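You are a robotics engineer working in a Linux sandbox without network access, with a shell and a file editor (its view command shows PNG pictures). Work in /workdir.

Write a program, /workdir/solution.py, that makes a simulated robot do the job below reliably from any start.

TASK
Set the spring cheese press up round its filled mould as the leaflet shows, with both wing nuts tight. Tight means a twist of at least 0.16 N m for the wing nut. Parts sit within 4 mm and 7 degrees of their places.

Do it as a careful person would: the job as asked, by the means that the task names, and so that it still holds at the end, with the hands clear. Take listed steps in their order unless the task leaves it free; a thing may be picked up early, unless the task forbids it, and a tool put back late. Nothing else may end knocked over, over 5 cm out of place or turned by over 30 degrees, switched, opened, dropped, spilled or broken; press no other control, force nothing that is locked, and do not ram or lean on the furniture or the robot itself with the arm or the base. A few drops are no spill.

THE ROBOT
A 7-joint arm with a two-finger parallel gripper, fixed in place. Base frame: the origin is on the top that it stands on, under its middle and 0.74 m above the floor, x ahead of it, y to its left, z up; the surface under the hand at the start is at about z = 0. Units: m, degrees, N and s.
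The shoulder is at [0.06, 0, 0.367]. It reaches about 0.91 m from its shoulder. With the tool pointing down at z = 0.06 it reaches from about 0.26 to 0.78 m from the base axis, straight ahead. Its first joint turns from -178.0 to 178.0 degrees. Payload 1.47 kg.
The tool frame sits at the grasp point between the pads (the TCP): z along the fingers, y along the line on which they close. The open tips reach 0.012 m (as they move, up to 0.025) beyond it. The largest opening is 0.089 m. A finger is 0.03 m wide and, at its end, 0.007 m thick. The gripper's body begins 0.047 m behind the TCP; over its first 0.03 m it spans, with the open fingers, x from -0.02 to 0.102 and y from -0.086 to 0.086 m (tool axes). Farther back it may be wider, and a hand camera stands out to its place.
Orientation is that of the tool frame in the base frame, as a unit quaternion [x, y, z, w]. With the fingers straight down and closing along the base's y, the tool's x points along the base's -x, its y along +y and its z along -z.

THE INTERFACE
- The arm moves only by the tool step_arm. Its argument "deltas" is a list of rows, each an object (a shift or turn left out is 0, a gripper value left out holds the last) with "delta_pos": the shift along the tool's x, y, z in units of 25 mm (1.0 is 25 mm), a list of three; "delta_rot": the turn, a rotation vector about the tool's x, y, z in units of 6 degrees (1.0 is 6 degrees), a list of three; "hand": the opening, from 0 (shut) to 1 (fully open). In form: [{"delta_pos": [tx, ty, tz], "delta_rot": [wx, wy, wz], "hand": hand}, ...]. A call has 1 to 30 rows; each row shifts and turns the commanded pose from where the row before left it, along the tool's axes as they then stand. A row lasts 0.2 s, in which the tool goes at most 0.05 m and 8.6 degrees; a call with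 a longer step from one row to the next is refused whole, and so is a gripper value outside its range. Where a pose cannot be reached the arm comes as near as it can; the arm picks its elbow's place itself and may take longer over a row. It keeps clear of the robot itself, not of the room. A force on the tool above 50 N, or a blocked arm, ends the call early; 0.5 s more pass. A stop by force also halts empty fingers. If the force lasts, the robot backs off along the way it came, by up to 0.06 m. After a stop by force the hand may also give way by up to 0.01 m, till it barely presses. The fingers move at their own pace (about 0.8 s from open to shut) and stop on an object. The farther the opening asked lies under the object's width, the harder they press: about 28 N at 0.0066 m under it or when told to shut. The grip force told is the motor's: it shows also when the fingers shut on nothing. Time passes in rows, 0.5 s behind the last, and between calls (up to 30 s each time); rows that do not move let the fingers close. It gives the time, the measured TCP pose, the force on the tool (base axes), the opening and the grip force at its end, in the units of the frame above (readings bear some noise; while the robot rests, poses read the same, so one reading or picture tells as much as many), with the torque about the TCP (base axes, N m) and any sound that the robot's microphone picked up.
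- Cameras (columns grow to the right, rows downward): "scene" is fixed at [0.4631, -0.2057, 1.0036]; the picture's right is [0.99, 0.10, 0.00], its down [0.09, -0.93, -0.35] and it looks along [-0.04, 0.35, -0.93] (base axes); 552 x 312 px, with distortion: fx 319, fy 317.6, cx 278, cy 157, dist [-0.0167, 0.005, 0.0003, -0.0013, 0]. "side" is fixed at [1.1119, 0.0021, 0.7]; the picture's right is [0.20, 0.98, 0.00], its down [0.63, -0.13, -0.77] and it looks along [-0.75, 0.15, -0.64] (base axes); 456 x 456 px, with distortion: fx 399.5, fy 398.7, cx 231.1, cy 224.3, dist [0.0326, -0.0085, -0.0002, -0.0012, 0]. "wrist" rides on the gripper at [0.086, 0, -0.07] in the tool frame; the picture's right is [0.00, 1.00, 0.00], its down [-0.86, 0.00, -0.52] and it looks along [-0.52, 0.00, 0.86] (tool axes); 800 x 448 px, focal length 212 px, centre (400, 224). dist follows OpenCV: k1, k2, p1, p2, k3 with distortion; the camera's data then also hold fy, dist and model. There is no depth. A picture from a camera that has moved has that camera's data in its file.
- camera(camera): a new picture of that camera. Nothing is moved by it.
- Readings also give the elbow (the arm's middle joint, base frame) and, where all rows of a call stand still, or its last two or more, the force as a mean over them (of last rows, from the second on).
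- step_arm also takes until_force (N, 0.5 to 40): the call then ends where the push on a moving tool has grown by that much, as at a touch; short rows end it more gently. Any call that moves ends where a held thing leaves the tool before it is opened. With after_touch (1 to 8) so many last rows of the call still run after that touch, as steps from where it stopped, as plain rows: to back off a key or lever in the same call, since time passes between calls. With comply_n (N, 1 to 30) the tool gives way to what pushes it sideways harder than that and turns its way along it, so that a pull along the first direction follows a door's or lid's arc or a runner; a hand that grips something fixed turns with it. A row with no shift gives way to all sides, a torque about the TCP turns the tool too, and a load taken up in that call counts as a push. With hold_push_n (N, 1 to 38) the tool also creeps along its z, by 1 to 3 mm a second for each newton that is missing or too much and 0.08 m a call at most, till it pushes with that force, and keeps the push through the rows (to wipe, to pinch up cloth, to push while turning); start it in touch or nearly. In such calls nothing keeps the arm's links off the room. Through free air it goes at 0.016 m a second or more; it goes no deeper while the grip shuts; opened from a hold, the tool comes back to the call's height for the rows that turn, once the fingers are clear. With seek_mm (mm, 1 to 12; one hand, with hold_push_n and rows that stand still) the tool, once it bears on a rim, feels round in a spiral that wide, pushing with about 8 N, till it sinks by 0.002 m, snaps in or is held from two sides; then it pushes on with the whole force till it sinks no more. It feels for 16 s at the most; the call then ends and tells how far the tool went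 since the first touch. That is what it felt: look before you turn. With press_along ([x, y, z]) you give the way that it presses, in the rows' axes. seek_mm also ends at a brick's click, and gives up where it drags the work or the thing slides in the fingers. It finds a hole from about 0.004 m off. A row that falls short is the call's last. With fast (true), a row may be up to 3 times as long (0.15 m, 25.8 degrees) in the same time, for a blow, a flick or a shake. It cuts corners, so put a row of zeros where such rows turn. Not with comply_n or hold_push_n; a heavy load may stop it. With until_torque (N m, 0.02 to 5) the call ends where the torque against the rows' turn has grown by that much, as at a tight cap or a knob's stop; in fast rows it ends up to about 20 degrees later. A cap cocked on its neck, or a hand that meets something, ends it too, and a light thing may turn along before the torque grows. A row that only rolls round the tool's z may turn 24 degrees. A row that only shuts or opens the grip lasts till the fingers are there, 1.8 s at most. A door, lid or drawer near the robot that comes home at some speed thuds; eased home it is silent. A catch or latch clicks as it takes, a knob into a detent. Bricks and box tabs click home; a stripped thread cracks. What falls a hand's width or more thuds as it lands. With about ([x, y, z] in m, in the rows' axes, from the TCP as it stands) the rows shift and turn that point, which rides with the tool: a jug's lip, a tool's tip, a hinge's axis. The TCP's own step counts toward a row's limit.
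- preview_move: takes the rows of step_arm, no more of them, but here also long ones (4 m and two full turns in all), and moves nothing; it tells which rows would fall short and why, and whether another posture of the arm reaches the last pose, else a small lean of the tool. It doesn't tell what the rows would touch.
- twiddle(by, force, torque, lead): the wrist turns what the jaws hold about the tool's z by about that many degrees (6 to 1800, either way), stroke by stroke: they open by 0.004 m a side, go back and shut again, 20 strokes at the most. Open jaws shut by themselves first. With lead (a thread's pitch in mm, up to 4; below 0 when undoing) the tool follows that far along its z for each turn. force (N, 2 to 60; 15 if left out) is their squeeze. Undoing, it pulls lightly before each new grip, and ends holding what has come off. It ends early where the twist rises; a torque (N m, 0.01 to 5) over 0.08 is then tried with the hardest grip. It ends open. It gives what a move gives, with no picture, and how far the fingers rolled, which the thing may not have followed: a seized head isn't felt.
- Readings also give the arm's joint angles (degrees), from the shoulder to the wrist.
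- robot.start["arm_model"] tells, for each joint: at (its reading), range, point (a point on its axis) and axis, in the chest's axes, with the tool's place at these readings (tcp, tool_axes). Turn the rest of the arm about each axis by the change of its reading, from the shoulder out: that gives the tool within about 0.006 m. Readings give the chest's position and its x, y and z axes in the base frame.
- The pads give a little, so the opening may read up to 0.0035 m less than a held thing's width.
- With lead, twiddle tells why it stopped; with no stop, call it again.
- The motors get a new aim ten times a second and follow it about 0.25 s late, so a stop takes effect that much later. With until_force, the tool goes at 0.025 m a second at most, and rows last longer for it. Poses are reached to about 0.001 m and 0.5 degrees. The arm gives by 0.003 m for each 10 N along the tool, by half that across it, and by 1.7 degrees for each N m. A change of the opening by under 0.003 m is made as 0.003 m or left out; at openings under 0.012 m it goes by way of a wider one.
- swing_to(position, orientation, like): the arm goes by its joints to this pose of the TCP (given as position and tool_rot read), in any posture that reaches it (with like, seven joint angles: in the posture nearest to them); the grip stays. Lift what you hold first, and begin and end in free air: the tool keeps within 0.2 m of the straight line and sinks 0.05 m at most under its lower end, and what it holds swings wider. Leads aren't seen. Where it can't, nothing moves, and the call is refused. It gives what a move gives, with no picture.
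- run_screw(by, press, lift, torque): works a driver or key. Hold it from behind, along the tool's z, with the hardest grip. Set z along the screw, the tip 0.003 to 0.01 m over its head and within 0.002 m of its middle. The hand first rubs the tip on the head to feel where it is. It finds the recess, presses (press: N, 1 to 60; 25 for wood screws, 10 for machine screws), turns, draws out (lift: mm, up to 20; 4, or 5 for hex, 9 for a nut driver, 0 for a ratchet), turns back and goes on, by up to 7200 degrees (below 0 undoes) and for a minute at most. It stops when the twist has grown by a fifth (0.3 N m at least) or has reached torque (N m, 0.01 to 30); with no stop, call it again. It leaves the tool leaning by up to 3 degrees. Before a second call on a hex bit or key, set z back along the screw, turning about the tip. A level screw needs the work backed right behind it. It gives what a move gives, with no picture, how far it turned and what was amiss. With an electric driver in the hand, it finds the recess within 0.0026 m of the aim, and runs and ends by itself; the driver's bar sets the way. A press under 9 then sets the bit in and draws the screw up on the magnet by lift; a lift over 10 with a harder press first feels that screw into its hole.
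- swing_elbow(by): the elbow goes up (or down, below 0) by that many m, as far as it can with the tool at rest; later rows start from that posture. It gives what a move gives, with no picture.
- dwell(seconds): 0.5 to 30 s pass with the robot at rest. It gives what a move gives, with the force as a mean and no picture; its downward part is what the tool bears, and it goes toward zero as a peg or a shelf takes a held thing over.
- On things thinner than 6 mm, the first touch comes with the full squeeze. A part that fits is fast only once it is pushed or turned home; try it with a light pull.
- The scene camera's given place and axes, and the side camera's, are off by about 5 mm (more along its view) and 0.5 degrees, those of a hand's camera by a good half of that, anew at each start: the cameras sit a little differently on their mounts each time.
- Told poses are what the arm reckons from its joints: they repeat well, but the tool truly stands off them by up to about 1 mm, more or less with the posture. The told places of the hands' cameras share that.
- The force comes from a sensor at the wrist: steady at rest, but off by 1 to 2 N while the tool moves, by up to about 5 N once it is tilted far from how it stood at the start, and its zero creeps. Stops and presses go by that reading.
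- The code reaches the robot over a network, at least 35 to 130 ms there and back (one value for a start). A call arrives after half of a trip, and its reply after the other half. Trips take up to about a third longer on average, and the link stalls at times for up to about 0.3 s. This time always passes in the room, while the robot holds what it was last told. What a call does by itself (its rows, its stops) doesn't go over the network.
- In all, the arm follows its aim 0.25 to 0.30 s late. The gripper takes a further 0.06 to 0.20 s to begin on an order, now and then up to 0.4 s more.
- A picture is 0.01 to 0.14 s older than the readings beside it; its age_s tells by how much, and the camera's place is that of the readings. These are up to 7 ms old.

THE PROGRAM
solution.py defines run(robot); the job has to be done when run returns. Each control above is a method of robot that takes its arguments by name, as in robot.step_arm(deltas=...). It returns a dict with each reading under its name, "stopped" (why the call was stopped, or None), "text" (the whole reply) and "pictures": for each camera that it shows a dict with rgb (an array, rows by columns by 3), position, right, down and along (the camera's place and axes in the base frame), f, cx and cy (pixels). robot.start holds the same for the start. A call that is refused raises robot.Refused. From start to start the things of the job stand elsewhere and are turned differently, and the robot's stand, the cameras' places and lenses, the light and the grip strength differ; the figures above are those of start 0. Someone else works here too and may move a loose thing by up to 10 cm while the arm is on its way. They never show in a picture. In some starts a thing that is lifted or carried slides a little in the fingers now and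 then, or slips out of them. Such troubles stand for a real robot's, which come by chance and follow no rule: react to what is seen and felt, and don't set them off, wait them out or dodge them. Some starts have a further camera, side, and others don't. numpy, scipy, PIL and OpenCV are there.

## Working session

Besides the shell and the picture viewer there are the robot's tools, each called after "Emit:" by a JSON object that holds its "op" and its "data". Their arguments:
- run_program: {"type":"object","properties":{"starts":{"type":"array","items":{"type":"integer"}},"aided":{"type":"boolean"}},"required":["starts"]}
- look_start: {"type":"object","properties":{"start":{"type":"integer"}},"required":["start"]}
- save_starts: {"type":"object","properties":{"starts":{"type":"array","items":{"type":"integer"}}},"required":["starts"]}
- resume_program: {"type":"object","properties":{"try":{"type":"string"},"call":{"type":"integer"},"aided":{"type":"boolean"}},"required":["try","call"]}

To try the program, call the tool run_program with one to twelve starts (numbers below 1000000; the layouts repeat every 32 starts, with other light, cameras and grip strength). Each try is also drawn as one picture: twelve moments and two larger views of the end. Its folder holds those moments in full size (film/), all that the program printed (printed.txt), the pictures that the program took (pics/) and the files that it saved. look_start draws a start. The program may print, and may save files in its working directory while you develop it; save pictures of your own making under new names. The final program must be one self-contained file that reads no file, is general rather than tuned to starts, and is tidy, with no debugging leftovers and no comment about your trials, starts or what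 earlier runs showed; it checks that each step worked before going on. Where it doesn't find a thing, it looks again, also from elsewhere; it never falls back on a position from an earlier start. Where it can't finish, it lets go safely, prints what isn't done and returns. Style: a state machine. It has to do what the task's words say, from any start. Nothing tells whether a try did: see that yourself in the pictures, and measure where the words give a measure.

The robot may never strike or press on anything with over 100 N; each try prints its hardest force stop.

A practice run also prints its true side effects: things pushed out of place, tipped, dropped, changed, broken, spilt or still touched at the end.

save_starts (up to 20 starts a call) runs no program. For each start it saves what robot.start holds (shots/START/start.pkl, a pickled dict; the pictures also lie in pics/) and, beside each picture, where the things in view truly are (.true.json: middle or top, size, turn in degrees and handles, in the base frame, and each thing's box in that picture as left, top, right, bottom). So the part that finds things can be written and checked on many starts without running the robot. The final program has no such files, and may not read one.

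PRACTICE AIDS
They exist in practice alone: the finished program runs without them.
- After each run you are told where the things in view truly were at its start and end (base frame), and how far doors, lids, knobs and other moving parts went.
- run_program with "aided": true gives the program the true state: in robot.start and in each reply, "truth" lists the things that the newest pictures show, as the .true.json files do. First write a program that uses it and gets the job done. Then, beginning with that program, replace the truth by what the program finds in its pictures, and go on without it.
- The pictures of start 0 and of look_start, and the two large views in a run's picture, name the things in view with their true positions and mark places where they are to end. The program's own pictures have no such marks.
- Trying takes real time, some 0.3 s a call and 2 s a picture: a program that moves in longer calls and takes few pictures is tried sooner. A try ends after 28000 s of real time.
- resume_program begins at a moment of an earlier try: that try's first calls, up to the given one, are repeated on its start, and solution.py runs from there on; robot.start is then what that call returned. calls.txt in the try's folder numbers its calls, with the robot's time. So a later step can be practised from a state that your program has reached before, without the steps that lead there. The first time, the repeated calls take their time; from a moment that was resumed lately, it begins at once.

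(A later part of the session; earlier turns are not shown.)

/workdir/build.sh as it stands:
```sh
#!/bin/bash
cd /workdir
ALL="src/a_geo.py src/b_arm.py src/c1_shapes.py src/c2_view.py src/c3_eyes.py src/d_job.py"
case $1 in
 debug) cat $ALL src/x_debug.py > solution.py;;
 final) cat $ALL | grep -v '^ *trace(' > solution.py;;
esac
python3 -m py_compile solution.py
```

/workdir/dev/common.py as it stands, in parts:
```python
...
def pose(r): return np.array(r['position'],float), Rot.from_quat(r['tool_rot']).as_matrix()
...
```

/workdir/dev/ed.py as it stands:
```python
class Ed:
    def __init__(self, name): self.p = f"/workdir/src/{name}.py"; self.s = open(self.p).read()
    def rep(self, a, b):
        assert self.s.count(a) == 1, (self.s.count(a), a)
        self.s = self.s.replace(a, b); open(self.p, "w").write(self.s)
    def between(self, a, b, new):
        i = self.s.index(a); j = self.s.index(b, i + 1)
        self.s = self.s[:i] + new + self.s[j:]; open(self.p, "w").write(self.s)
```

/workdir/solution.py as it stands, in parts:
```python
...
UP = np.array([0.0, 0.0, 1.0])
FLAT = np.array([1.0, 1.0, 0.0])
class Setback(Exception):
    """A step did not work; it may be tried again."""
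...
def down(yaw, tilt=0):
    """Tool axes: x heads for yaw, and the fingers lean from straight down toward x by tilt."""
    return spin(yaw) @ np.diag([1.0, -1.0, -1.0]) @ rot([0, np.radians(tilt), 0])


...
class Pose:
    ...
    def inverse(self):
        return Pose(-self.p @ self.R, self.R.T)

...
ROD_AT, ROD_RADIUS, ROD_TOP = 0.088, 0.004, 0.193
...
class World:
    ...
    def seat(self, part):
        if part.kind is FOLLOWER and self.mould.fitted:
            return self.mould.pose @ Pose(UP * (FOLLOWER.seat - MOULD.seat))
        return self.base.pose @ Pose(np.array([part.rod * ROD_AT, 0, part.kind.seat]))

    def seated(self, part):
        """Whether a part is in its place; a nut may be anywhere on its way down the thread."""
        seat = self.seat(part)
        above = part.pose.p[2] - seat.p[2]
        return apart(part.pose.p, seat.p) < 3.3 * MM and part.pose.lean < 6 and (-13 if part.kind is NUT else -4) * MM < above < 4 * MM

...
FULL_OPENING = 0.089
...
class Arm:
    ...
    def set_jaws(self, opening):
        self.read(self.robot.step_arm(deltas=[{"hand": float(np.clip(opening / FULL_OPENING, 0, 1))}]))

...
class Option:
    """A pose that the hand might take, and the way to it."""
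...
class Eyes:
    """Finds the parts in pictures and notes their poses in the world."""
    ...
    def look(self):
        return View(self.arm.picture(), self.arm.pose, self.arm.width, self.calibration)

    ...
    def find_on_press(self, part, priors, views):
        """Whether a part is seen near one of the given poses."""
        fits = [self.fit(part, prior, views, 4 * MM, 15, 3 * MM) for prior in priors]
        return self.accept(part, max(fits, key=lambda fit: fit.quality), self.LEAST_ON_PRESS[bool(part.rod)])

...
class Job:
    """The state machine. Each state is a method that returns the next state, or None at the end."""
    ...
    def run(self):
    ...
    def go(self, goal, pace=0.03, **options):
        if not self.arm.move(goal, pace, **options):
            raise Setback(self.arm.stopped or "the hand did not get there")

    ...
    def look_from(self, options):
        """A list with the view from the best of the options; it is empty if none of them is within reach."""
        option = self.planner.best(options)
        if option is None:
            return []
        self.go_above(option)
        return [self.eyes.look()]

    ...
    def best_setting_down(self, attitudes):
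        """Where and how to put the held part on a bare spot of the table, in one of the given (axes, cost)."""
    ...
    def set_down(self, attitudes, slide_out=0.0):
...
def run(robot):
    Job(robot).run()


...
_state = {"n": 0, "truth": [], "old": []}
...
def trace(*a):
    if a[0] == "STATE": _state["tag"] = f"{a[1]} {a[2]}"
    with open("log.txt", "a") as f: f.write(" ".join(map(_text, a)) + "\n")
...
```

```bash
cd /workdir && python3 - <<'EOF'
import sys; sys.path.insert(0, "/workdir/dev")
from ed import Ed
e = Ed("d_job")
e.between("    def run(self):\n        state", "        undone = ", '''    def run(self):
        state, steps = self.look_round, itertools.count()
        while state is not None and self.setbacks < self.MOST_SETBACKS + 3:
            if self.setbacks >= self.MOST_SETBACKS or next(steps) > self.MOST_STATES:
                state = self.finish
            try:
                trace("STATE", state.__name__, self.part and self.part.kind.name)
                state = state()
            except (Setback, self.robot.Refused, ValueError, cv2.error) as trouble:
                trace("SETBACK", trouble)
                print(f"{state.__name__}: {trouble}")
                self.count_setbacks(self.setbacks + 1)
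                state = self.recover
''')
e.rep('''    # ------------------------------------------------------------ going places
''', '''    def count_setbacks(self, count):
        """With each setback in a step, fainter sightings and other ways are given a turn."""
        self.setbacks, self.planner.variety, self.eyes.strictness = count, count / 2, 0.9 ** count

    # ------------------------------------------------------------ going places
''')
e.rep('''        if self.part.pose is None:
            return self.inspect
        if any(part.pose is None for part in todo) and self.surveys < 3:
            return self.survey
        return self.plan
''', '''        if any(part.pose is None for part in todo) and self.surveys < 3:
            return self.survey
        if self.part.pose is None:
            raise Setback(f"the {self.part.kind.name} is not in sight")
        return self.plan
''')
e.rep('''        self.hold = arm.pose.inverse() @ part.pose
        self.go(arm.aim''', '''        self.hold = arm.pose.inverse() @ part.pose
        if part.on_table:
            part.at_press = None
        self.go(arm.aim''')
e.between("        part, seat, views = self.part, self.world.seat(self.part), []", "    def note_fit", '''        part, seat, views = self.part, self.world.seat(self.part), []
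        self.arm.set_jaws(FULL_OPENING)
        for side in self.planner.random.uniform(0, 120) + np.array([0, 120, 240]):
            part.pose = part.at_press
            poses = [(Pose(seat.p * FLAT + UP * (ROD_TOP + 0.045), down(side + turn, tilt)), (abs(turn) + abs(tilt)) / 20)
                     for turn in (0, -30, 30) for tilt in (0, -20, 20)]
            for view in self.look_from([Option(pose, FULL_OPENING, cost, rise=0) for pose, cost in poses]):
                if self.eyes.on_seat(part, view):
                    return self.note_fit
                views.append(view)
        if views and self.eyes.find_on_press(part, [part.at_press, seat], views):
            return self.note_fit if self.world.seated(part) else self.plan
        return self.survey

''')
e.rep("""        self.part.fitted = True
        self.setbacks = self.grasps = self.planner.variety = 0
""", """        self.part.fitted, self.grasps = True, 0
        self.count_setbacks(0)
""")
e.rep("""        option = self.best_setting_down(attitudes)
        if option is None:
            raise Setback(f"there is no place to set the {self.part.kind.name} down")
""", """        option = self.best_setting_down(attitudes) or self.grasp    # else it goes back to where it was taken
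""")
e.rep("""        return self.survey if self.world.base.pose and self.world.leaflet.pose else self.look_round
""", """        if self.world.base.pose is None or self.world.leaflet.pose is None:
            return self.look_round
        lost_at_press = self.part and self.part.at_press and not self.part.fitted
        return self.inspect if lost_at_press else self.survey
""")
e.rep("""                return self.carry
            self.set_down([(self.part.pose.R, 0)])
""", """                return self.carry
            self.set_down([(self.part.pose.R, 0)])
            self.part.at_press = None
""")
e = Ed("b_arm")
e.rep("        self.variety = 0         # after setbacks, costs are blurred and narrower ways are taken, so that other options get a turn\n",
      "        self.variety = 0         # by which costs are blurred, and narrower ways allowed\n")
EOF
cat > dev/x_test2.py <<'EOF'


def check_fit(self):
    self.part.at_press = self.part.pose
    self.eyes.on_seat(self.part, self.eyes.look())
    return self.inspect
Job.check_fit = check_fit
_on_seat = Eyes.on_seat
def on_seat(self, part, view):
    ok = _on_seat(self, part, view); trace("  SEAT", ok)
    return ok and not _state["tag"].startswith("inspect")
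Eyes.on_seat = on_seat
EOF
./build.sh debug; cat dev/x_test2.py >> solution.py
```

```text
(no output)
```

Emit:
{"op": "run_program", "data": {"starts": [57,45,61], "aided": true}}

```text
start 57: the program ran to its end; ended at 943 s after 544 calls; force stops 0; side effects: none; picture: runs/024_start57/film.png
truly, at the start (base frame, m): press base middle [0.42, 0.273, 0.096], turned 1.0 degrees; drip dish middle [0.178, 0.187, 0.01], turned 4.0 degrees; filled cheese mould middle [0.133, 0.376, 0.036], turned 9.0 degrees; cheese follower middle [0.771, 0.29, 0.022], turned -145.0 degrees; cross bar middle [0.381, 0.133, 0.009], turned 3.0 degrees; press spring middle [0.496, 0.42, 0.014], turned -81.0 degrees; thrust collar middle [0.583, 0.361, 0.005], turned -55.0 degrees; press spring middle [0.707, 0.187, 0.014], turned -150.0 degrees; thrust collar middle [0.648, 0.417, 0.005], turned -48.0 degrees; wing nut middle [0.466, 0.052, 0.008], turned 17.0 degrees; wing nut middle [0.582, 0.31, 0.008], turned -159.0 degrees
truly, at the end (base frame, m): press base middle [0.42, 0.273, 0.096], turned 1.0 degrees; drip dish middle [0.42, 0.272, 0.042], turned -130.0 degrees; filled cheese mould middle [0.419, 0.273, 0.071], turned -35.0 degrees; cheese follower middle [0.419, 0.273, 0.103], turned -69.0 degrees; cross bar middle [0.419, 0.274, 0.134], turned 1.0 degrees; press spring middle [0.331, 0.271, 0.157], turned 102.0 degrees; thrust collar middle [0.332, 0.271, 0.175], turned -68.0 degrees; press spring middle [0.507, 0.276, 0.157], turned -66.0 degrees; thrust collar middle [0.508, 0.275, 0.175], turned 13.0 degrees; wing nut middle [0.508, 0.275, 0.191], turned -79.0 degrees; wing nut middle [0.332, 0.271, 0.191], turned -80.0 degrees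; cheese press leaflet middle [0.32, 0.562, 0.133], turned -4.0 degrees
The press is set up, and both wing nuts are tight.

start 45: the program ran to its end; ended at 879 s after 507 calls; force stops 0; side effects: none; picture: runs/024_start45/film.png
truly, at the start (base frame, m): press base middle [0.444, 0.173, 0.096], turned -96.0 degrees; drip dish middle [0.205, -0.024, 0.01], turned -10.0 degrees; filled cheese mould middle [0.215, 0.218, 0.036], turned 1.0 degrees; cheese follower middle [0.762, 0.18, 0.022], turned -133.0 degrees; cross bar middle [0.344, -0.104, 0.009], turned 89.0 degrees; press spring middle [0.688, -0.045, 0.014], turned -83.0 degrees; thrust collar middle [0.709, 0.047, 0.005], turned -88.0 degrees; press spring middle [0.654, 0.163, 0.014], turned 97.0 degrees; thrust collar middle [0.514, 0.014, 0.005], turned -94.0 degrees; wing nut middle [0.575, 0.049, 0.008], turned 24.0 degrees; wing nut middle [0.531, -0.044, 0.008], turned -59.0 degrees; cheese press leaflet middle [0.351, 0.418, 0.133], turned 1.0 degrees
truly, at the end (base frame, m): press base middle [0.442, 0.173, 0.096], turned -97.0 degrees; drip dish middle [0.442, 0.173, 0.042], turned 76.0 degrees; filled cheese mould middle [0.443, 0.173, 0.071], turned -110.0 degrees; cheese follower middle [0.442, 0.173, 0.103], turned 160.0 degrees; cross bar middle [0.442, 0.174, 0.134], turned -97.0 degrees; press spring middle [0.453, 0.26, 0.157], turned -74.0 degrees; thrust collar middle [0.452, 0.26, 0.175], turned -94.0 degrees; press spring middle [0.432, 0.086, 0.157], turned 75.0 degrees; thrust collar middle [0.432, 0.086, 0.175], turned -40.0 degrees; wing nut middle [0.431, 0.085, 0.191], turned -176.0 degrees; wing nut middle [0.452, 0.26, 0.191],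 turned -160.0 degrees; cheese press leaflet middle [0.351, 0.418, 0.133], turned 1.0 degrees
The press is set up, and both wing nuts are tight.

start 61: the program ran to its end; ended at 987 s after 537 calls; force stops 0; side effects: none; picture: runs/024_start61/film.png
truly, at the start (base frame, m): press base middle [0.559, 0.125, 0.096], turned 142.0 degrees; drip dish middle [0.612, 0.407, 0.01], turned -165.0 degrees; filled cheese mould middle [0.764, 0.224, 0.036], turned -178.0 degrees; cheese follower middle [0.204, 0.011, 0.022], turned 127.0 degrees; cross bar middle [0.347, 0.296, 0.009], turned -135.0 degrees; press spring middle [0.359, 0.146, 0.014], turned 15.0 degrees; thrust collar middle [0.586, 0.287, 0.005], turned 141.0 degrees; press spring middle [0.438, -0.026, 0.014], turned 171.0 degrees; thrust collar middle [0.412, 0.024, 0.005], turned -113.0 degrees; wing nut middle [0.49, -0.089, 0.008], turned 1.0 degrees; wing nut middle [0.561, -0.174, 0.008], turned -180.0 degrees
truly, at the end (base frame, m): press base middle [0.559, 0.125, 0.096], turned 143.0 degrees; drip dish middle [0.56, 0.125, 0.042], turned -172.0 degrees; filled cheese mould middle [0.56, 0.125, 0.071], turned -95.0 degrees; cheese follower middle [0.56, 0.126, 0.103], turned 179.0 degrees; cross bar middle [0.56, 0.126, 0.134], turned 143.0 degrees; press spring middle [0.489, 0.179, 0.157], turned 32.0 degrees; thrust collar middle [0.489, 0.179, 0.175], turned -166.0 degrees; press spring middle [0.63, 0.071, 0.157], turned -150.0 degrees; thrust collar middle [0.629, 0.072, 0.175], turned -60.0 degrees; wing nut middle [0.629, 0.072, 0.191], turned 60.0 degrees; wing nut middle [0.489, 0.178, 0.191], turned 59.0 degrees; cheese press leaflet middle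 [0.768, -0.021, 0.133], turned -134.0 degrees
The press is set up, and both wing nuts are tight.
```

```bash
cd /workdir && for s in 57 45 61; do echo; echo == $s; awk '/^STATE/{t=$2} t=="inspect"||/SETBACK/' runs/024_start$s/log.txt | grep "STATE\|SEAT\|FIT\|SETBACK" | grep -v "FIT base" | sed 's/ yaw.*//; s/FIT [a-z ]* q//' | tr '\n' ' ' | sed 's/STATE inspect/\n/g; s/  */ /g; s/SEAT //g; s/err //g'; done; python3 dev/summ.py 024 6
```

```text
== 57

 drip dish 0.63 [-1. -0.1 0.1] True 0.65 [-1.2 0.3 0.1] True 0.64 [-1.3 -0.2 0.1] True 0.65 [-1.2 0. 0.1] 
 mould 0.63 [-0.4 0. 0.5] True 0.63 [-0.9 0.2 0.5] True 0.64 [-0.9 -0.4 0.8] True 0.62 [-0.8 -0.1 0.4] 
 follower 0.63 [-0.6 0.4 0.7] True 0.58 [-0.8 0.7 -0.4] True 0.64 [-1.3 0.5 -0.5] True 0.61 [-1.1 0.4 -0.3] 
 cross bar 0.72 [-1.1 -0.1 0.7] True 0.73 [-0.4 0.2 -0.8] True 0.61 [-1. 0.4 -0.3] True 0.64 [-0.8 0.3 -0.5] 
 spring 0.45 [0.2 0.7 1. ] True 0.44 [-0.9 0.5 0.9] True 0.43 [-0.8 0.4 -0.5] True 0.43 [-0.4 1.1 0.1] 
 spring 0.43 [-0.1 0.9 2.2] True 0.52 [ 0.2 1.1 -0.2] True 0.43 [-0.7 -0.3 -2.1] True 0.44 [-0.1 1. -0.2] 
 collar 0.49 [-1.3 -0.6 -0.4] True 0.63 [-1.1 0.2 0.2] True 0.48 [-1.6 -0.3 0.4] True 0.49 [-1.2 -0.1 -0.1] 
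 collar 0.59 [-0.1 0. -0.7] True 0.59 [-0.1 0.9 -1. ] True 0.39 [-0.8 0.7 -0.8] True 0.44 [-0.2 0.5 -0.7] 
 wing nut 0.54 [-1.1 -0.4 -1.1] True 0.48 [-0.8 0.7 -0.1] True 0.59 [-1.1 0.1 -0.6] True 0.50 [-0.9 0.1 -0.7] 
 wing nut 0.51 [-0.4 0.9 0.3] True 0.56 [-0.8 0.8 -1.1] True 0.52 [-1.4 0.5 -0.9] True 0.48 [-1. 0.5 -0.8] 
== 45

 drip dish 0.74 [-0.3 0.5 0.4] True 0.74 [-0.1 0.2 -0.2] True 0.74 [-0.4 0.6 0.1] True 0.77 [-0.3 0.5 0.3] 
 mould 0.72 [-0.4 0.6 0.8] True 0.72 [-0.4 0.4 0.3] True 0.72 [-0.4 0.5 0.6] True 0.74 [-0.4 0.5 0.7] 
 follower 0.62 [ 0.1 -0.2 0.8] True 0.60 [ 0.2 -0.5 -1. ] True 0.64 [-0. -0.4 0.6] True 0.64 [-0.2 -0.2 0.1] 
 cross bar 0.75 [-0.7 0.2 -0.5] True 0.78 [-0.3 -0.2 -0.5] True 0.71 [-0.3 0.1 0.2] True 0.76 [-0.5 0. 0. ] 
 spring 0.54 [-0.7 -0.9 -1. ] True 0.52 [-0.6 -0.1 2. ] True 0.52 [-0.6 0.1 0.1] True 0.52 [-0.5 0. 0.5] 
 spring 0.48 [-0.5 0.4 -0.2] True 0.48 [-0.9 0.8 1. ] True 0.45 [-0.3 0.4 -0.9] True 0.49 [-0.6 0.5 0.5] 
 collar 0.60 [0.3 0.6 1.7] True 0.60 [-0.3 0.3 1.2] True 0.47 [-0.3 -0.1 1.2] True 0.60 [-0.2 0.3 0.8] 
 collar 0.56 [-0.7 -0.2 0.3] True 0.61 [-0.6 -0.1 1. ] True 0.48 [-0.4 0.3 0.6] True 0.59 [-0.5 -0.1 0.9] 
 wing nut 0.59 [-1.2 0.2 -0.9] True 0.54 [-0.3 0.5 -1. ] True 0.59 [-0.8 0.5 -0.1] True 0.61 [-0.9 0.6 -0.3] 
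 wing nut 0.57 [-0.1 0.9 0.9] True 0.61 [-0.4 0.5 0. ] True 0.61 [0. 0.2 0.5] True 0.61 [-0.3 0.5 0. ] 
== 61

 drip dish 0.71 [0.4 0.6 0.2] True 0.73 [0.1 1.2 0.5] True 0.71 [-0. 0.7 0.1] True 0.72 [0.2 0.8 0. ] 
 mould 0.70 [0.5 1.8 0.6] True 0.71 [0.3 2.1 0.5] True 0.72 [-0. 1.4 0.2] True 0.68 [0.3 1.7 0.2] 
 follower 0.64 [ 0.2 0.9 -0.7] True 0.66 [-0.3 1.7 -0.1] True 0.53 [-0.9 1.2 0. ] True 0.58 [-0.1 1.4 -0.6] 
 cross bar 0.66 [-0.3 1.2 -0. ] True 0.73 [-0.8 1.5 -0.3] True 0.72 [-0.7 0.6 -0. ] True 0.64 [-0.6 1. 0. ] 
 spring 0.50 [-0.2 -0.4 -0.6] True 0.43 [0. 0.3 0.7] True 0.47 [-0.3 0.3 2.9] True 0.44 [-0.1 0.6 -1.4] 
 spring 0.47 [-0.4 2.1 1.4] True 0.50 [-0.2 2. -1. ] True 0.49 [-1.4 1.2 -1.8] True 0.44 [-0.2 0.9 0.4] 
 collar 0.65 [0.7 0.3 1.5] True 0.53 [0.5 0.8 0.1] True 0.59 [-0.6 0.9 1. ] True 0.44 [-0.1 0.8 0.3] 
 collar 0.53 [-0.3 0.8 0.3] True 0.56 [-0.1 1.8 0.8] True 0.64 [-0.8 0.8 0.8] True 0.50 [-0.6 1.1 0.3] 
 wing nut 0.61 [0.7 0.5 0.2] True 0.55 [ 0.5 1.1 -0.7] True 0.56 [-0.7 0.8 -0.4] True 0.46 [ 0.1 0.6 -0.6] 
 wing nut 0.60 [0.3 1.3 0.1] True 0.63 [-0.7 1.3 0.2] True 0.57 [-0.6 0.4 -0.7] True 0.47 [-0.3 1.2 -0.3] 024_start45 probes spr2 | maxF (np.float64(5.0), '841.1 run_down wing nut') | torques ['0.24', '0.24']
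     8.8 look_round None: leaflet err [7.9 0.2 0.1] yaw 0.0 lean 0/0
     99.0 inspect drip dish
     147.2 inspect mould
     190.1 inspect follower
     247.3 inspect cross bar
     297.8 inspect spring
024_start57 probes spr3 win2 | maxF (np.float64(5.0), '937.3 run_down wing nut') | torques ['0.25', '0.24']
     104.3 inspect drip dish
     155.7 inspect mould
     204.0 inspect follower
     251.5 inspect cross bar
     309.5 inspect spring
     356.8 inspect spring
024_start61 probes spr3 | maxF (np.float64(4.8), '560.5 start_thread wing nut') | torques ['0.26', '0.25']
     95.2 inspect drip dish
     142.8 inspect mould
     187.4 inspect follower
     237.6 inspect cross bar
     298.0 inspect spring
     351.9 inspect spring
```

```bash
cd /workdir && ./build.sh debug
```

```text
(no output)
```

Emit:
{"op": "run_program", "data": {"starts": [128,129,130,131,132,133,134,135,136,137,138,139], "aided": true}}

```text
start 128: the program ran to its end; ended at 753 s after 437 calls; force stops 0; side effects: none; picture: runs/025_start128/film.png
truly, at the start (base frame, m): press base middle [0.367, 0.312, 0.096], turned -88.0 degrees; drip dish middle [0.193, 0.119, 0.01], turned 16.0 degrees; filled cheese mould middle [0.136, 0.369, 0.036], turned -176.0 degrees; cheese follower middle [0.628, 0.33, 0.022], turned 28.0 degrees; cross bar middle [0.399, 0.145, 0.009], turned 5.0 degrees; press spring middle [0.579, 0.409, 0.014], turned 105.0 degrees; thrust collar middle [0.469, 0.046, 0.005], turned -141.0 degrees; press spring middle [0.493, 0.198, 0.014], turned -140.0 degrees; thrust collar middle [0.698, 0.189, 0.005], turned -28.0 degrees; wing nut middle [0.567, 0.063, 0.008], turned -16.0 degrees; wing nut middle [0.499, 0.351, 0.008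], turned 73.0 degrees; cheese press leaflet middle [0.431, 0.562, 0.133], turned 0.0 degrees
truly, at the end (base frame, m): press base middle [0.366, 0.312, 0.096], turned -88.0 degrees; drip dish middle [0.366, 0.312, 0.042], turned -2.0 degrees; filled cheese mould middle [0.367, 0.312, 0.071], turned 141.0 degrees; cheese follower middle [0.367, 0.311, 0.103], turned 30.0 degrees; cross bar middle [0.367, 0.312, 0.134], turned 92.0 degrees; press spring middle [0.369, 0.223, 0.157], turned 72.0 degrees; thrust collar middle [0.363, 0.399, 0.175], turned -155.0 degrees; press spring middle [0.364, 0.399, 0.157], turned -139.0 degrees; thrust collar middle [0.369, 0.223, 0.176], turned -41.0 degrees; wing nut middle [0.369, 0.224, 0.191], turned -168.0 degrees; wing nut middle [0.363, 0.4, 0.191], turned 11.0 degrees; cheese press leaflet middle [0.431, 0.562, 0.133], turned 0.0 degrees
The press is set up, and both wing nuts are tight.

start 129: the program ran to its end; ended at 762 s after 457 calls; force stops 0; side effects: none; picture: runs/025_start129/film.png
truly, at the start (base frame, m): press base middle [0.276, -0.425, 0.096], turned -93.0 degrees; drip dish middle [0.211, -0.195, 0.01], turned -89.0 degrees; filled cheese mould middle [0.336, -0.178, 0.036], turned -76.0 degrees; cheese follower middle [0.412, -0.71, 0.022], turned -59.0 degrees; cross bar middle [0.072, -0.405, 0.009], turned 136.0 degrees; press spring middle [0.054, -0.556, 0.014], turned 9.0 degrees; thrust collar middle [0.155, -0.707, 0.005], turned -23.0 degrees; press spring middle [0.394, -0.577, 0.014], turned -168.0 degrees; thrust collar middle [0.409, -0.519, 0.005], turned 71.0 degrees; wing nut middle [0.398, -0.288, 0.008], turned -47.0 degrees; wing nut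 middle [0.223, -0.585, 0.008], turned -13.0 degrees
truly, at the end (base frame, m): press base middle [0.276, -0.425, 0.096], turned -93.0 degrees; drip dish middle [0.275, -0.425, 0.042], turned -137.0 degrees; filled cheese mould middle [0.275, -0.425, 0.071], turned 173.0 degrees; cheese follower middle [0.275, -0.425, 0.103], turned 9.0 degrees; cross bar middle [0.276, -0.425, 0.134], turned 87.0 degrees; press spring middle [0.28, -0.338, 0.157], turned 171.0 degrees; thrust collar middle [0.28, -0.338, 0.175], turned 64.0 degrees; press spring middle [0.272, -0.513, 0.157], turned -117.0 degrees; thrust collar middle [0.271, -0.513, 0.175], turned 113.0 degrees; wing nut middle [0.271, -0.513, 0.191], turned 4.0 degrees; wing nut middle [0.28, -0.337, 0.191], turned 6.0 degrees; cheese press leaflet middle [0.564, -0.385, 0.133], turned -92.0 degrees
The press is set up, and both wing nuts are tight.

start 130: the program ran to its end; ended at 843 s after 485 calls; force stops 0; side effects: none; picture: runs/025_start130/film.png
truly, at the start (base frame, m): press base middle [0.44, 0.163, 0.096], turned 4.0 degrees; drip dish middle [0.206, 0.15, 0.01], turned -7.0 degrees; filled cheese mould middle [0.203, 0.276, 0.036], turned 8.0 degrees; cheese follower middle [0.639, 0.302, 0.022], turned -52.0 degrees; cross bar middle [0.474, -0.073, 0.009], turned 116.0 degrees; press spring middle [0.303, 0.057, 0.014], turned 99.0 degrees; thrust collar middle [0.67, 0.059, 0.005], turned 95.0 degrees; press spring middle [0.409, 0.35, 0.014], turned -90.0 degrees; thrust collar middle [0.573, 0.007, 0.005], turned 178.0 degrees; wing nut middle [0.757, 0.053, 0.008], turned -107.0 degrees; wing nut middle [0.48, 0.321, 0.008], turned -96.0 degrees
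truly, at the end (base frame, m): press base middle [0.439, 0.163, 0.096], turned 4.0 degrees; drip dish middle [0.439, 0.163, 0.042], turned -96.0 degrees; filled cheese mould middle [0.439, 0.163, 0.071], turned -18.0 degrees; cheese follower middle [0.439, 0.163, 0.103], turned -33.0 degrees; cross bar middle [0.439, 0.163, 0.134], turned -176.0 degrees; press spring middle [0.351, 0.157, 0.157], turned 73.0 degrees; thrust collar middle [0.352, 0.157, 0.176], turned -170.0 degrees; press spring middle [0.527, 0.169, 0.157], turned 93.0 degrees; thrust collar middle [0.527, 0.169, 0.175], turned -88.0 degrees; wing nut middle [0.527, 0.169, 0.191], turned 84.0 degrees; wing nut middle [0.351, 0.157, 0.191], turned 102.0 degrees; cheese press leaflet middle [0.549, 0.475, 0.133], turned 0.0 degrees
pick: the spring is not where it was
The press is set up, and both wing nuts are tight.

start 131: the program ran to its end; ended at 890 s after 553 calls; force stops 0; side effects: none; picture: runs/025_start131/film.png
truly, at the start (base frame, m): press base middle [0.4, 0.364, 0.096], turned 1.0 degrees; drip dish middle [0.206, 0.091, 0.01], turned -5.0 degrees; filled cheese mould middle [0.191, 0.383, 0.036], turned 10.0 degrees; cheese follower middle [0.717, 0.33, 0.022], turned 158.0 degrees; cross bar middle [0.454, 0.082, 0.009], turned -117.0 degrees; press spring middle [0.549, 0.211, 0.014], turned -164.0 degrees; thrust collar middle [0.592, 0.311, 0.005], turned -157.0 degrees; press spring middle [0.635, 0.229, 0.014], turned -3.0 degrees; thrust collar middle [0.336, 0.252, 0.005], turned -93.0 degrees; wing nut middle [0.524, 0.25, 0.008], turned -178.0 degrees; wing nut middle [0.642, 0.037, 0.008], turned -167.0 degrees; cheese press leaflet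 middle [0.442, 0.566, 0.133], turned 0.0 degrees
truly, at the end (base frame, m): press base middle [0.401, 0.363, 0.096], turned 1.0 degrees; drip dish middle [0.401, 0.363, 0.042], turned 83.0 degrees; filled cheese mould middle [0.4, 0.364, 0.071], turned 56.0 degrees; cheese follower middle [0.4, 0.365, 0.103], turned 99.0 degrees; cross bar middle [0.4, 0.364, 0.134], turned -179.0 degrees; press spring middle [0.489, 0.364, 0.157], turned -179.0 degrees; thrust collar middle [0.313, 0.362, 0.175], turned -120.0 degrees; press spring middle [0.312, 0.362, 0.157], turned 69.0 degrees; thrust collar middle [0.489, 0.364, 0.175], turned 89.0 degrees; wing nut middle [0.313, 0.362, 0.191], turned 118.0 degrees; wing nut middle [0.489, 0.365, 0.191], turned -72.0 degrees; cheese press leaflet middle [0.442, 0.566, 0.133], turned 0.0 degrees
stand_up: the wing nut is not where it was
The press is set up, and both wing nuts are tight.

start 132: the program ran to its end; ended at 835 s after 481 calls; force stops 0; side effects: none; picture: runs/025_start132/film.png
truly, at the start (base frame, m): press base middle [0.419, 0.202, 0.096], turned 7.0 degrees; drip dish middle [0.2, 0.026, 0.01], turned 17.0 degrees; filled cheese mould middle [0.152, 0.274, 0.036], turned 138.0 degrees; cheese follower middle [0.693, 0.107, 0.022], turned 94.0 degrees; cross bar middle [0.393, 0.063, 0.009], turned -6.0 degrees; press spring middle [0.621, 0.286, 0.014], turned 140.0 degrees; thrust collar middle [0.394, 0.322, 0.005], turned -46.0 degrees; press spring middle [0.648, -0.049, 0.014], turned 125.0 degrees; thrust collar middle [0.609, 0.184, 0.005], turned 89.0 degrees; wing nut middle [0.405, 0.003, 0.008], turned -25.0 degrees; wing nut middle [0.589, 0.107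, 0.008], turned -132.0 degrees; cheese press leaflet middle [0.414, 0.458, 0.133], turned -1.0 degrees
truly, at the end (base frame, m): press base middle [0.418, 0.202, 0.096], turned 7.0 degrees; drip dish middle [0.419, 0.202, 0.042], turned 125.0 degrees; filled cheese mould middle [0.418, 0.203, 0.071], turned 15.0 degrees; cheese follower middle [0.418, 0.203, 0.103], turned 131.0 degrees; cross bar middle [0.419, 0.203, 0.134], turned 7.0 degrees; press spring middle [0.33, 0.192, 0.157], turned -150.0 degrees; thrust collar middle [0.506, 0.213, 0.175], turned 66.0 degrees; press spring middle [0.505, 0.213, 0.157], turned -149.0 degrees; thrust collar middle [0.331, 0.192, 0.175], turned 169.0 degrees; wing nut middle [0.331, 0.191, 0.191], turned -73.0 degrees; wing nut middle [0.505, 0.213, 0.191], turned 107.0 degrees; cheese press leaflet middle [0.414, 0.458, 0.133], turned -1.0 degrees
carry: the mould has slipped
The press is set up, and both wing nuts are tight.

start 133: the program ran to its end; ended at 1048 s after 571 calls; force stops 0; side effects: none; picture: runs/025_start133/film.png
truly, at the start (base frame, m): press base middle [0.469, -0.055, 0.096], turned -40.0 degrees; drip dish middle [0.318, -0.177, 0.01], turned -81.0 degrees; filled cheese mould middle [0.24, 0.18, 0.036], turned -127.0 degrees; cheese follower middle [0.624, -0.202, 0.022], turned -147.0 degrees; cross bar middle [0.432, -0.356, 0.009], turned -47.0 degrees; press spring middle [0.567, -0.345, 0.014], turned -70.0 degrees; thrust collar middle [0.597, -0.391, 0.005], turned -12.0 degrees; press spring middle [0.63, -0.321, 0.014], turned 46.0 degrees; thrust collar middle [0.701, -0.331, 0.005], turned -68.0 degrees; wing nut middle [0.778, -0.219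, 0.008], turned -39.0 degrees; wing nut middle [0.535, -0.244, 0.008], turned -9.0 degrees; cheese press leaflet middle [0.675, 0.108, 0.133], turned -40.0 degrees
truly, at the end (base frame, m): press base middle [0.469, -0.056, 0.096], turned -39.0 degrees; drip dish middle [0.469, -0.056, 0.042], turned -143.0 degrees; filled cheese mould middle [0.469, -0.055, 0.071], turned -133.0 degrees; cheese follower middle [0.469, -0.054, 0.103], turned -92.0 degrees; cross bar middle [0.469, -0.056, 0.134], turned -39.0 degrees; press spring middle [0.401, 0.0, 0.157], turned 39.0 degrees; thrust collar middle [0.401, 0.0, 0.175], turned 70.0 degrees; press spring middle [0.537, -0.111, 0.157], turned 121.0 degrees; thrust collar middle [0.537, -0.111, 0.175], turned 6.0 degrees; wing nut middle [0.537, -0.111, 0.191], turned -121.0 degrees; wing nut middle [0.401, 0.0, 0.191], turned 61.0 degrees; cheese press leaflet middle [0.675, 0.108, 0.133], turned -40.0 degrees
carry: the held thing left the tool; the commanded pose is now the measured one
carry: the follower has slipped
pick: stopped in row 2: the held thing left the tool; the commanded pose is now the measured one
pick: the collar is not where it was
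The press is set up, and both wing nuts are tight.

start 134: the program ran to its end; ended at 803 s after 482 calls; force stops 0; side effects: none; picture: runs/025_start134/film.png
truly, at the start (base frame, m): press base middle [0.481, -0.226, 0.096], turned -45.0 degrees; drip dish middle [0.264, -0.081, 0.01], turned -66.0 degrees; filled cheese mould middle [0.388, 0.004, 0.036], turned 76.0 degrees; cheese follower middle [0.826, -0.324, 0.022], turned -71.0 degrees; cross bar middle [0.282, -0.348, 0.009], turned -146.0 degrees; press spring middle [0.725, -0.281, 0.014], turned -100.0 degrees; thrust collar middle [0.526, -0.389, 0.005], turned 36.0 degrees; press spring middle [0.631, -0.466, 0.014], turned 62.0 degrees; thrust collar middle [0.645, -0.409, 0.005], turned 83.0 degrees; wing nut middle [0.431, -0.369, 0.008], turned -153.0 degrees; wing nut middle [0.407, -0.322, 0.008], turned -151.0 degrees; cheese press leaflet middle [0.686, -0.037, 0.133], turned -42.0 degrees
truly, at the end (base frame, m): press base middle [0.48, -0.226, 0.096], turned -45.0 degrees; drip dish middle [0.481, -0.226, 0.042], turned -4.0 degrees; filled cheese mould middle [0.481, -0.226, 0.071], turned 62.0 degrees; cheese follower middle [0.481, -0.227, 0.103], turned 4.0 degrees; cross bar middle [0.481, -0.227, 0.134], turned -45.0 degrees; press spring middle [0.543, -0.288, 0.157], turned -24.0 degrees; thrust collar middle [0.418, -0.164, 0.175], turned 142.0 degrees; press spring middle [0.418, -0.163, 0.157], turned 138.0 degrees; thrust collar middle [0.543, -0.288, 0.176], turned 157.0 degrees; wing nut middle [0.418, -0.164, 0.191], turned 55.0 degrees; wing nut middle [0.543, -0.288, 0.191], turned 56.0 degrees; cheese press leaflet middle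 [0.686, -0.037, 0.133], turned -42.0 degrees
The press is set up, and both wing nuts are tight.

start 135: the program ran to its end; ended at 802 s after 456 calls; force stops 0; side effects: none; picture: runs/025_start135/film.png
truly, at the start (base frame, m): press base middle [0.441, 0.171, 0.096], turned 16.0 degrees; drip dish middle [0.255, -0.033, 0.01], turned 20.0 degrees; filled cheese mould middle [0.22, 0.211, 0.036], turned -100.0 degrees; cheese follower middle [0.687, 0.0, 0.022], turned -2.0 degrees; cross bar middle [0.419, -0.107, 0.009], turned 104.0 degrees; press spring middle [0.657, 0.334, 0.014], turned 76.0 degrees; thrust collar middle [0.638, 0.189, 0.005], turned -41.0 degrees; press spring middle [0.57, -0.055, 0.014], turned 35.0 degrees; thrust collar middle [0.61, 0.119, 0.005], turned -6.0 degrees; wing nut middle [0.696, 0.204, 0.008], turned -135.0 degrees; wing nut middle [0.696, 0.126, 0.008], turned 128.0 degrees; cheese press leaflet middle [0.415, 0.401, 0.133], turned 0.0 degrees
truly, at the end (base frame, m): press base middle [0.439, 0.17, 0.096], turned 15.0 degrees; drip dish middle [0.439, 0.171, 0.042], turned 53.0 degrees; filled cheese mould middle [0.439, 0.171, 0.071], turned -174.0 degrees; cheese follower middle [0.439, 0.171, 0.103], turned -32.0 degrees; cross bar middle [0.439, 0.17, 0.134], turned -165.0 degrees; press spring middle [0.354, 0.147, 0.157], turned -141.0 degrees; thrust collar middle [0.354, 0.146, 0.175], turned -114.0 degrees; press spring middle [0.524, 0.194, 0.157], turned 128.0 degrees; thrust collar middle [0.525, 0.193, 0.175], turned 99.0 degrees; wing nut middle [0.355, 0.147, 0.191], turned 115.0 degrees; wing nut middle [0.524, 0.193, 0.191], turned -64.0 degrees; cheese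 press leaflet middle [0.415, 0.401, 0.133], turned 0.0 degrees
The press is set up, and both wing nuts are tight.

start 136: the program ran to its end; ended at 786 s after 452 calls; force stops 0; side effects: none; picture: runs/025_start136/film.png
truly, at the start (base frame, m): press base middle [0.397, 0.249, 0.096], turned -8.0 degrees; drip dish middle [0.191, 0.115, 0.01], turned 13.0 degrees; filled cheese mould middle [0.192, 0.309, 0.036], turned 136.0 degrees; cheese follower middle [0.718, 0.278, 0.022], turned 123.0 degrees; cross bar middle [0.444, 0.035, 0.009], turned -132.0 degrees; press spring middle [0.357, 0.364, 0.014], turned 178.0 degrees; thrust collar middle [0.305, 0.089, 0.005], turned -47.0 degrees; press spring middle [0.578, 0.116, 0.014], turned -2.0 degrees; thrust collar middle [0.588, 0.27, 0.005], turned 124.0 degrees; wing nut middle [0.617, 0.217, 0.008], turned -154.0 degrees; wing nut middle [0.665, 0.117, 0.008], turned -155.0 degrees; cheese press leaflet middle [0.394, 0.514, 0.133], turned 3.0 degrees
truly, at the end (base frame, m): press base middle [0.397, 0.248, 0.096], turned -8.0 degrees; drip dish middle [0.397, 0.248, 0.042], turned -46.0 degrees; filled cheese mould middle [0.397, 0.248, 0.071], turned 37.0 degrees; cheese follower middle [0.396, 0.249, 0.103], turned 56.0 degrees; cross bar middle [0.397, 0.248, 0.134], turned 172.0 degrees; press spring middle [0.483, 0.235, 0.157], turned -167.0 degrees; thrust collar middle [0.31, 0.259, 0.176], turned 15.0 degrees; press spring middle [0.309, 0.259, 0.157], turned 79.0 degrees; thrust collar middle [0.484, 0.235, 0.175], turned -122.0 degrees; wing nut middle [0.484, 0.235, 0.191], turned 90.0 degrees; wing nut middle [0.31, 0.26, 0.191], turned 91.0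 degrees; cheese press leaflet middle [0.394, 0.514, 0.133], turned 3.0 degrees
The press is set up, and both wing nuts are tight.

start 137: the program ran to its end; ended at 807 s after 459 calls; force stops 0; side effects: none; picture: runs/025_start137/film.png
truly, at the start (base frame, m): press base middle [0.338, -0.095, 0.096], turned -39.0 degrees; drip dish middle [0.094, -0.185, 0.01], turned -47.0 degrees; filled cheese mould middle [0.209, 0.064, 0.036], turned -156.0 degrees; cheese follower middle [0.648, -0.26, 0.022], turned 130.0 degrees; cross bar middle [0.125, -0.306, 0.009], turned -134.0 degrees; press spring middle [0.484, -0.247, 0.014], turned -160.0 degrees; thrust collar middle [0.218, -0.352, 0.005], turned -166.0 degrees; press spring middle [0.503, -0.178, 0.014], turned -17.0 degrees; thrust collar middle [0.401, -0.251, 0.005], turned 79.0 degrees; wing nut middle [0.421, -0.379, 0.008], turned 30.0 degrees; wing nut middle [0.438, -0.29, 0.008], turned -33.0 degrees; cheese press leaflet middle [0.514, 0.075, 0.133], turned -45.0 degrees
truly, at the end (base frame, m): press base middle [0.34, -0.093, 0.096], turned -39.0 degrees; drip dish middle [0.34, -0.093, 0.042], turned -15.0 degrees; filled cheese mould middle [0.339, -0.093, 0.071], turned 180.0 degrees; cheese follower middle [0.34, -0.092, 0.103], turned 166.0 degrees; cross bar middle [0.34, -0.093, 0.134], turned -38.0 degrees; press spring middle [0.408, -0.148, 0.157], turned -107.0 degrees; thrust collar middle [0.271, -0.038, 0.175], turned -39.0 degrees; press spring middle [0.27, -0.038, 0.157], turned 4.0 degrees; thrust collar middle [0.409, -0.148, 0.175], turned 172.0 degrees; wing nut middle [0.271, -0.038, 0.191], turned -117.0 degrees; wing nut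 middle [0.408, -0.148, 0.191], turned 60.0 degrees; cheese press leaflet middle [0.514, 0.078, 0.133], turned -45.0 degrees
The press is set up, and both wing nuts are tight.

start 138: the program ran to its end; ended at 754 s after 446 calls; force stops 0; side effects: none; picture: runs/025_start138/film.png
truly, at the start (base frame, m): press base middle [0.387, 0.227, 0.096], turned -2.0 degrees; drip dish middle [0.2, 0.046, 0.01], turned 8.0 degrees; filled cheese mould middle [0.181, 0.286, 0.036], turned 104.0 degrees; cheese follower middle [0.624, 0.209, 0.022], turned 173.0 degrees; cross bar middle [0.48, 0.016, 0.009], turned 165.0 degrees; press spring middle [0.672, 0.018, 0.014], turned -60.0 degrees; thrust collar middle [0.712, 0.217, 0.005], turned 37.0 degrees; press spring middle [0.445, 0.347, 0.014], turned -13.0 degrees; thrust collar middle [0.653, 0.074, 0.005], turned -38.0 degrees; wing nut middle [0.569, 0.322, 0.008], turned 96.0 degrees; wing nut middle [0.586, -0.068, 0.008], turned 90.0 degrees
truly, at the end (base frame, m): press base middle [0.387, 0.226, 0.096], turned -2.0 degrees; drip dish middle [0.388, 0.225, 0.042], turned -8.0 degrees; filled cheese mould middle [0.388, 0.226, 0.071], turned 12.0 degrees; cheese follower middle [0.388, 0.227, 0.103], turned -144.0 degrees; cross bar middle [0.388, 0.227, 0.134], turned 178.0 degrees; press spring middle [0.299, 0.228, 0.157], turned 19.0 degrees; thrust collar middle [0.476, 0.223, 0.175], turned 110.0 degrees; press spring middle [0.476, 0.223, 0.157], turned 20.0 degrees; thrust collar middle [0.3, 0.228, 0.175], turned 51.0 degrees; wing nut middle [0.475, 0.223, 0.191], turned -90.0 degrees; wing nut middle [0.299, 0.229, 0.191], turned 108.0 degrees; cheese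 press leaflet middle [0.337, 0.5, 0.133], turned 5.0 degrees
The press is set up, and both wing nuts are tight.

start 139: the program ran to its end; ended at 781 s after 450 calls; force stops 0; side effects: none; picture: runs/025_start139/film.png
truly, at the start (base frame, m): press base middle [0.469, -0.176, 0.096], turned -42.0 degrees; drip dish middle [0.214, -0.113, 0.01], turned -78.0 degrees; filled cheese mould middle [0.375, 0.075, 0.036], turned -41.0 degrees; cheese follower middle [0.676, -0.34, 0.022], turned -156.0 degrees; cross bar middle [0.416, -0.471, 0.009], turned 143.0 degrees; press spring middle [0.339, -0.243, 0.014], turned -88.0 degrees; thrust collar middle [0.627, -0.429, 0.005], turned -12.0 degrees; press spring middle [0.451, -0.015, 0.014], turned 41.0 degrees; thrust collar middle [0.64, -0.174, 0.005], turned 113.0 degrees; wing nut middle [0.389, -0.288, 0.008], turned -24.0 degrees; wing nut middle [0.74, -0.243, 0.008], turned 49.0 degrees; cheese press leaflet middle [0.642, 0.063, 0.133], turned -46.0 degrees; tin whey basin middle [0.306, 0.434, 0.031], turned -135.0 degrees
truly, at the end (base frame, m): press base middle [0.468, -0.176, 0.096], turned -42.0 degrees; drip dish middle [0.467, -0.176, 0.042], turned -92.0 degrees; filled cheese mould middle [0.468, -0.176, 0.071], turned -129.0 degrees; cheese follower middle [0.469, -0.176, 0.103], turned 146.0 degrees; cross bar middle [0.468, -0.176, 0.134], turned 137.0 degrees; press spring middle [0.534, -0.235, 0.157], turned 5.0 degrees; thrust collar middle [0.404, -0.116, 0.176], turned 71.0 degrees; press spring middle [0.403, -0.116, 0.157], turned 23.0 degrees; thrust collar middle [0.534, -0.235, 0.175], turned 160.0 degrees; wing nut middle [0.533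, -0.235, 0.191], turned 58.0 degrees; wing nut middle [0.403, -0.117, 0.191], turned -124.0 degrees; cheese press leaflet middle [0.642, 0.063, 0.133], turned -46.0 degrees
The press is set up, and both wing nuts are tight.
```

```bash
cd /workdir && ls && ls src dev && wc -l src/* solution.py && python3 dev/summ.py 025
```

```text
__pycache__
build.sh
dev
pics
runs
shots
solution.py
src
start0
dev:
b1.py
b10.py
b2.py
b3.py
b4.py
b5.py
b6.py
b7.py
b8.py
b9.py
coil2.py
common.py
core.py
crop.py
ed.py
h.py
kin.py
layouts.py
mc.py
mount_016_start1.npy
mount_016_start10.npy
mount_016_start6.npy
mount_018_start12.npy
mount_018_start2.npy
mount_018_start21.npy
mount_018_start3.npy
mount_018_start5.npy
mount_018_start7.npy
mount_018_start8.npy
mount_018_start9.npy
mounts.pkl
moved.py
par.sh
par2.sh
rep.py
s0.png
s1.png
sheet.py
show.py
slips.py
summ.py
survclear.py
survclear2.py
t1.py
t10.py
t11.py
t12.py
t13.py
t14.py
t2.py
t3.py
t4.py
t5.py
t6.py
t7.py
t8.py
t9.py
truth.py
v.png
v2.png
v3.png
vis.py
x_test1.py
x_test2.py

src:
a_geo.py
b_arm.py
c1_shapes.py
c2_view.py
c3_eyes.py
d_job.py
x_debug.py
   376 src/a_geo.py
   225 src/b_arm.py
   157 src/c1_shapes.py
   214 src/c2_view.py
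   251 src/c3_eyes.py
   438 src/d_job.py
    58 src/x_debug.py
  1719 solution.py
  3438 total
025_start128 probes win2 | maxF (np.float64(7.5), '460.0 start_thread wing nut') | torques ['0.24', '0.24']
025_start129 probes spr3 | maxF (np.float64(6.2), '406.4 enter wing nut') | torques ['0.24', '0.28']
025_start130 probes spr3 | maxF (np.float64(7.7), '806.5 run_down wing nut') | torques ['0.25', '0.26']
     9.7 look_round None: leaflet err [6.9 2.5 0. ] yaw -0.2 lean 0/0
     231.2 pick spring: FIT spring q 0.00 err [  42.2 -101.4    0. ] yaw 0.0 lean 0/0
     231.2 pick spring: SETBACK the spring is not where it was
025_start131 probes - | maxF (np.float64(7.8), '522.9 start_thread wing nut') | torques ['0.29', '0.26']
     219.2 align spring: HAND spring q 0.45 err [-2.1  2.5  1.2] yaw 0.0 lean 2/0
     414.3 relocate wing nut
     431.0 pick wing nut: FIT wing nut q 0.24 err [-1.6  1.  -0. ] yaw -3.7 lean 90/90
     454.9 stand_up wing nut: FIT wing nut q 0.04 err [12.8 13.3 -3. ] yaw 33.7 lean 90/0
     454.9 stand_up wing nut: SETBACK the wing nut is not where it was
     531.8 run_down wing nut: FIT base q 0.50 err [-3.3  2.3 -0.4] yaw -0.1 lean 0/0
     531.8 run_down wing nut: FIT wing nut q 0.60 err [-3.2  1.1 -1. ] yaw -0.1 lean 1/0
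     708.6 run_down wing nut: FIT base q 0.53 err [-2.5  2.  -0.2] yaw -0.1 lean 0/0
     708.6 run_down wing nut: FIT wing nut q 0.62 err [-2.4  2.3 -1.7] yaw -0.5 lean 0/0
     746.7 run_down wing nut: FIT wing nut q 0.55 err [ 0.3  3.  -0.4] yaw -0.3 lean 1/0
     783.5 run_down wing nut: FIT wing nut q 0.53 err [-0.9  3.  -1.2] yaw -0.5 lean 1/0
025_start132 probes spr3 | maxF (np.float64(7.0), '540.1 start_thread wing nut') | torques ['0.24', '0.25']
     112.0 carry mould: SETBACK the mould has slipped
025_start133 probes spr3 | maxF (np.float64(8.5), '652.1 start_thread wing nut') | torques ['0.24', '0.26']
     12.7 look_round None: leaflet err [ 7.4 -4.2  0.1] yaw -0.4 lean 0/0
     126.8 carry mould: SETBACK the held thing left the tool; the commanded pose is now the measured one
     226.0 carry follower: SETBACK the follower has slipped
     317.6 pick cross bar: SETBACK stopped in row 2: the held thing left the tool; the commanded pose is now the measured one
     517.0 pick collar: FIT collar q 0.00 err [-60.4 -47.3  -0.5] yaw 0.0 lean 0/0
     517.0 pick collar: SETBACK the collar is not where it was
     671.6 relocate wing nut
025_start134 probes spr3 | maxF (np.float64(6.4), '657.2 run_down wing nut') | torques ['0.24', '0.24']
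     438.1 relocate wing nut
025_start135 probes win2 | maxF (np.float64(7.2), '587.1 run_down wing nut') | torques ['0.24', '0.25']
025_start136 probes - | maxF (np.float64(7.9), '489.5 start_thread wing nut') | torques ['0.26', '0.27']
     347.8 align collar: HAND collar q 0.26 err [0.4 1.8 0.1] yaw 0.0 lean 1/0
025_start137 probes - | maxF (np.float64(6.7), '764.7 run_down wing nut') | torques ['0.24', '0.28']
     89.4 align drip dish: HAND drip dish q 0.24 err [ 6.3 -1.3 11.2] yaw 0.0 lean 3/13
     97.1 align drip dish: HAND drip dish q 0.21 err [2.2 3.3 4.7] yaw 0.0 lean 4/13
025_start138 probes col3 | maxF (np.float64(6.9), '409.7 start_thread wing nut') | torques ['0.24', '0.25']
025_start139 probes - | maxF (np.float64(6.4), '702.0 run_down wing nut') | torques ['0.27', '0.24']
     357.2 relocate wing nut
```

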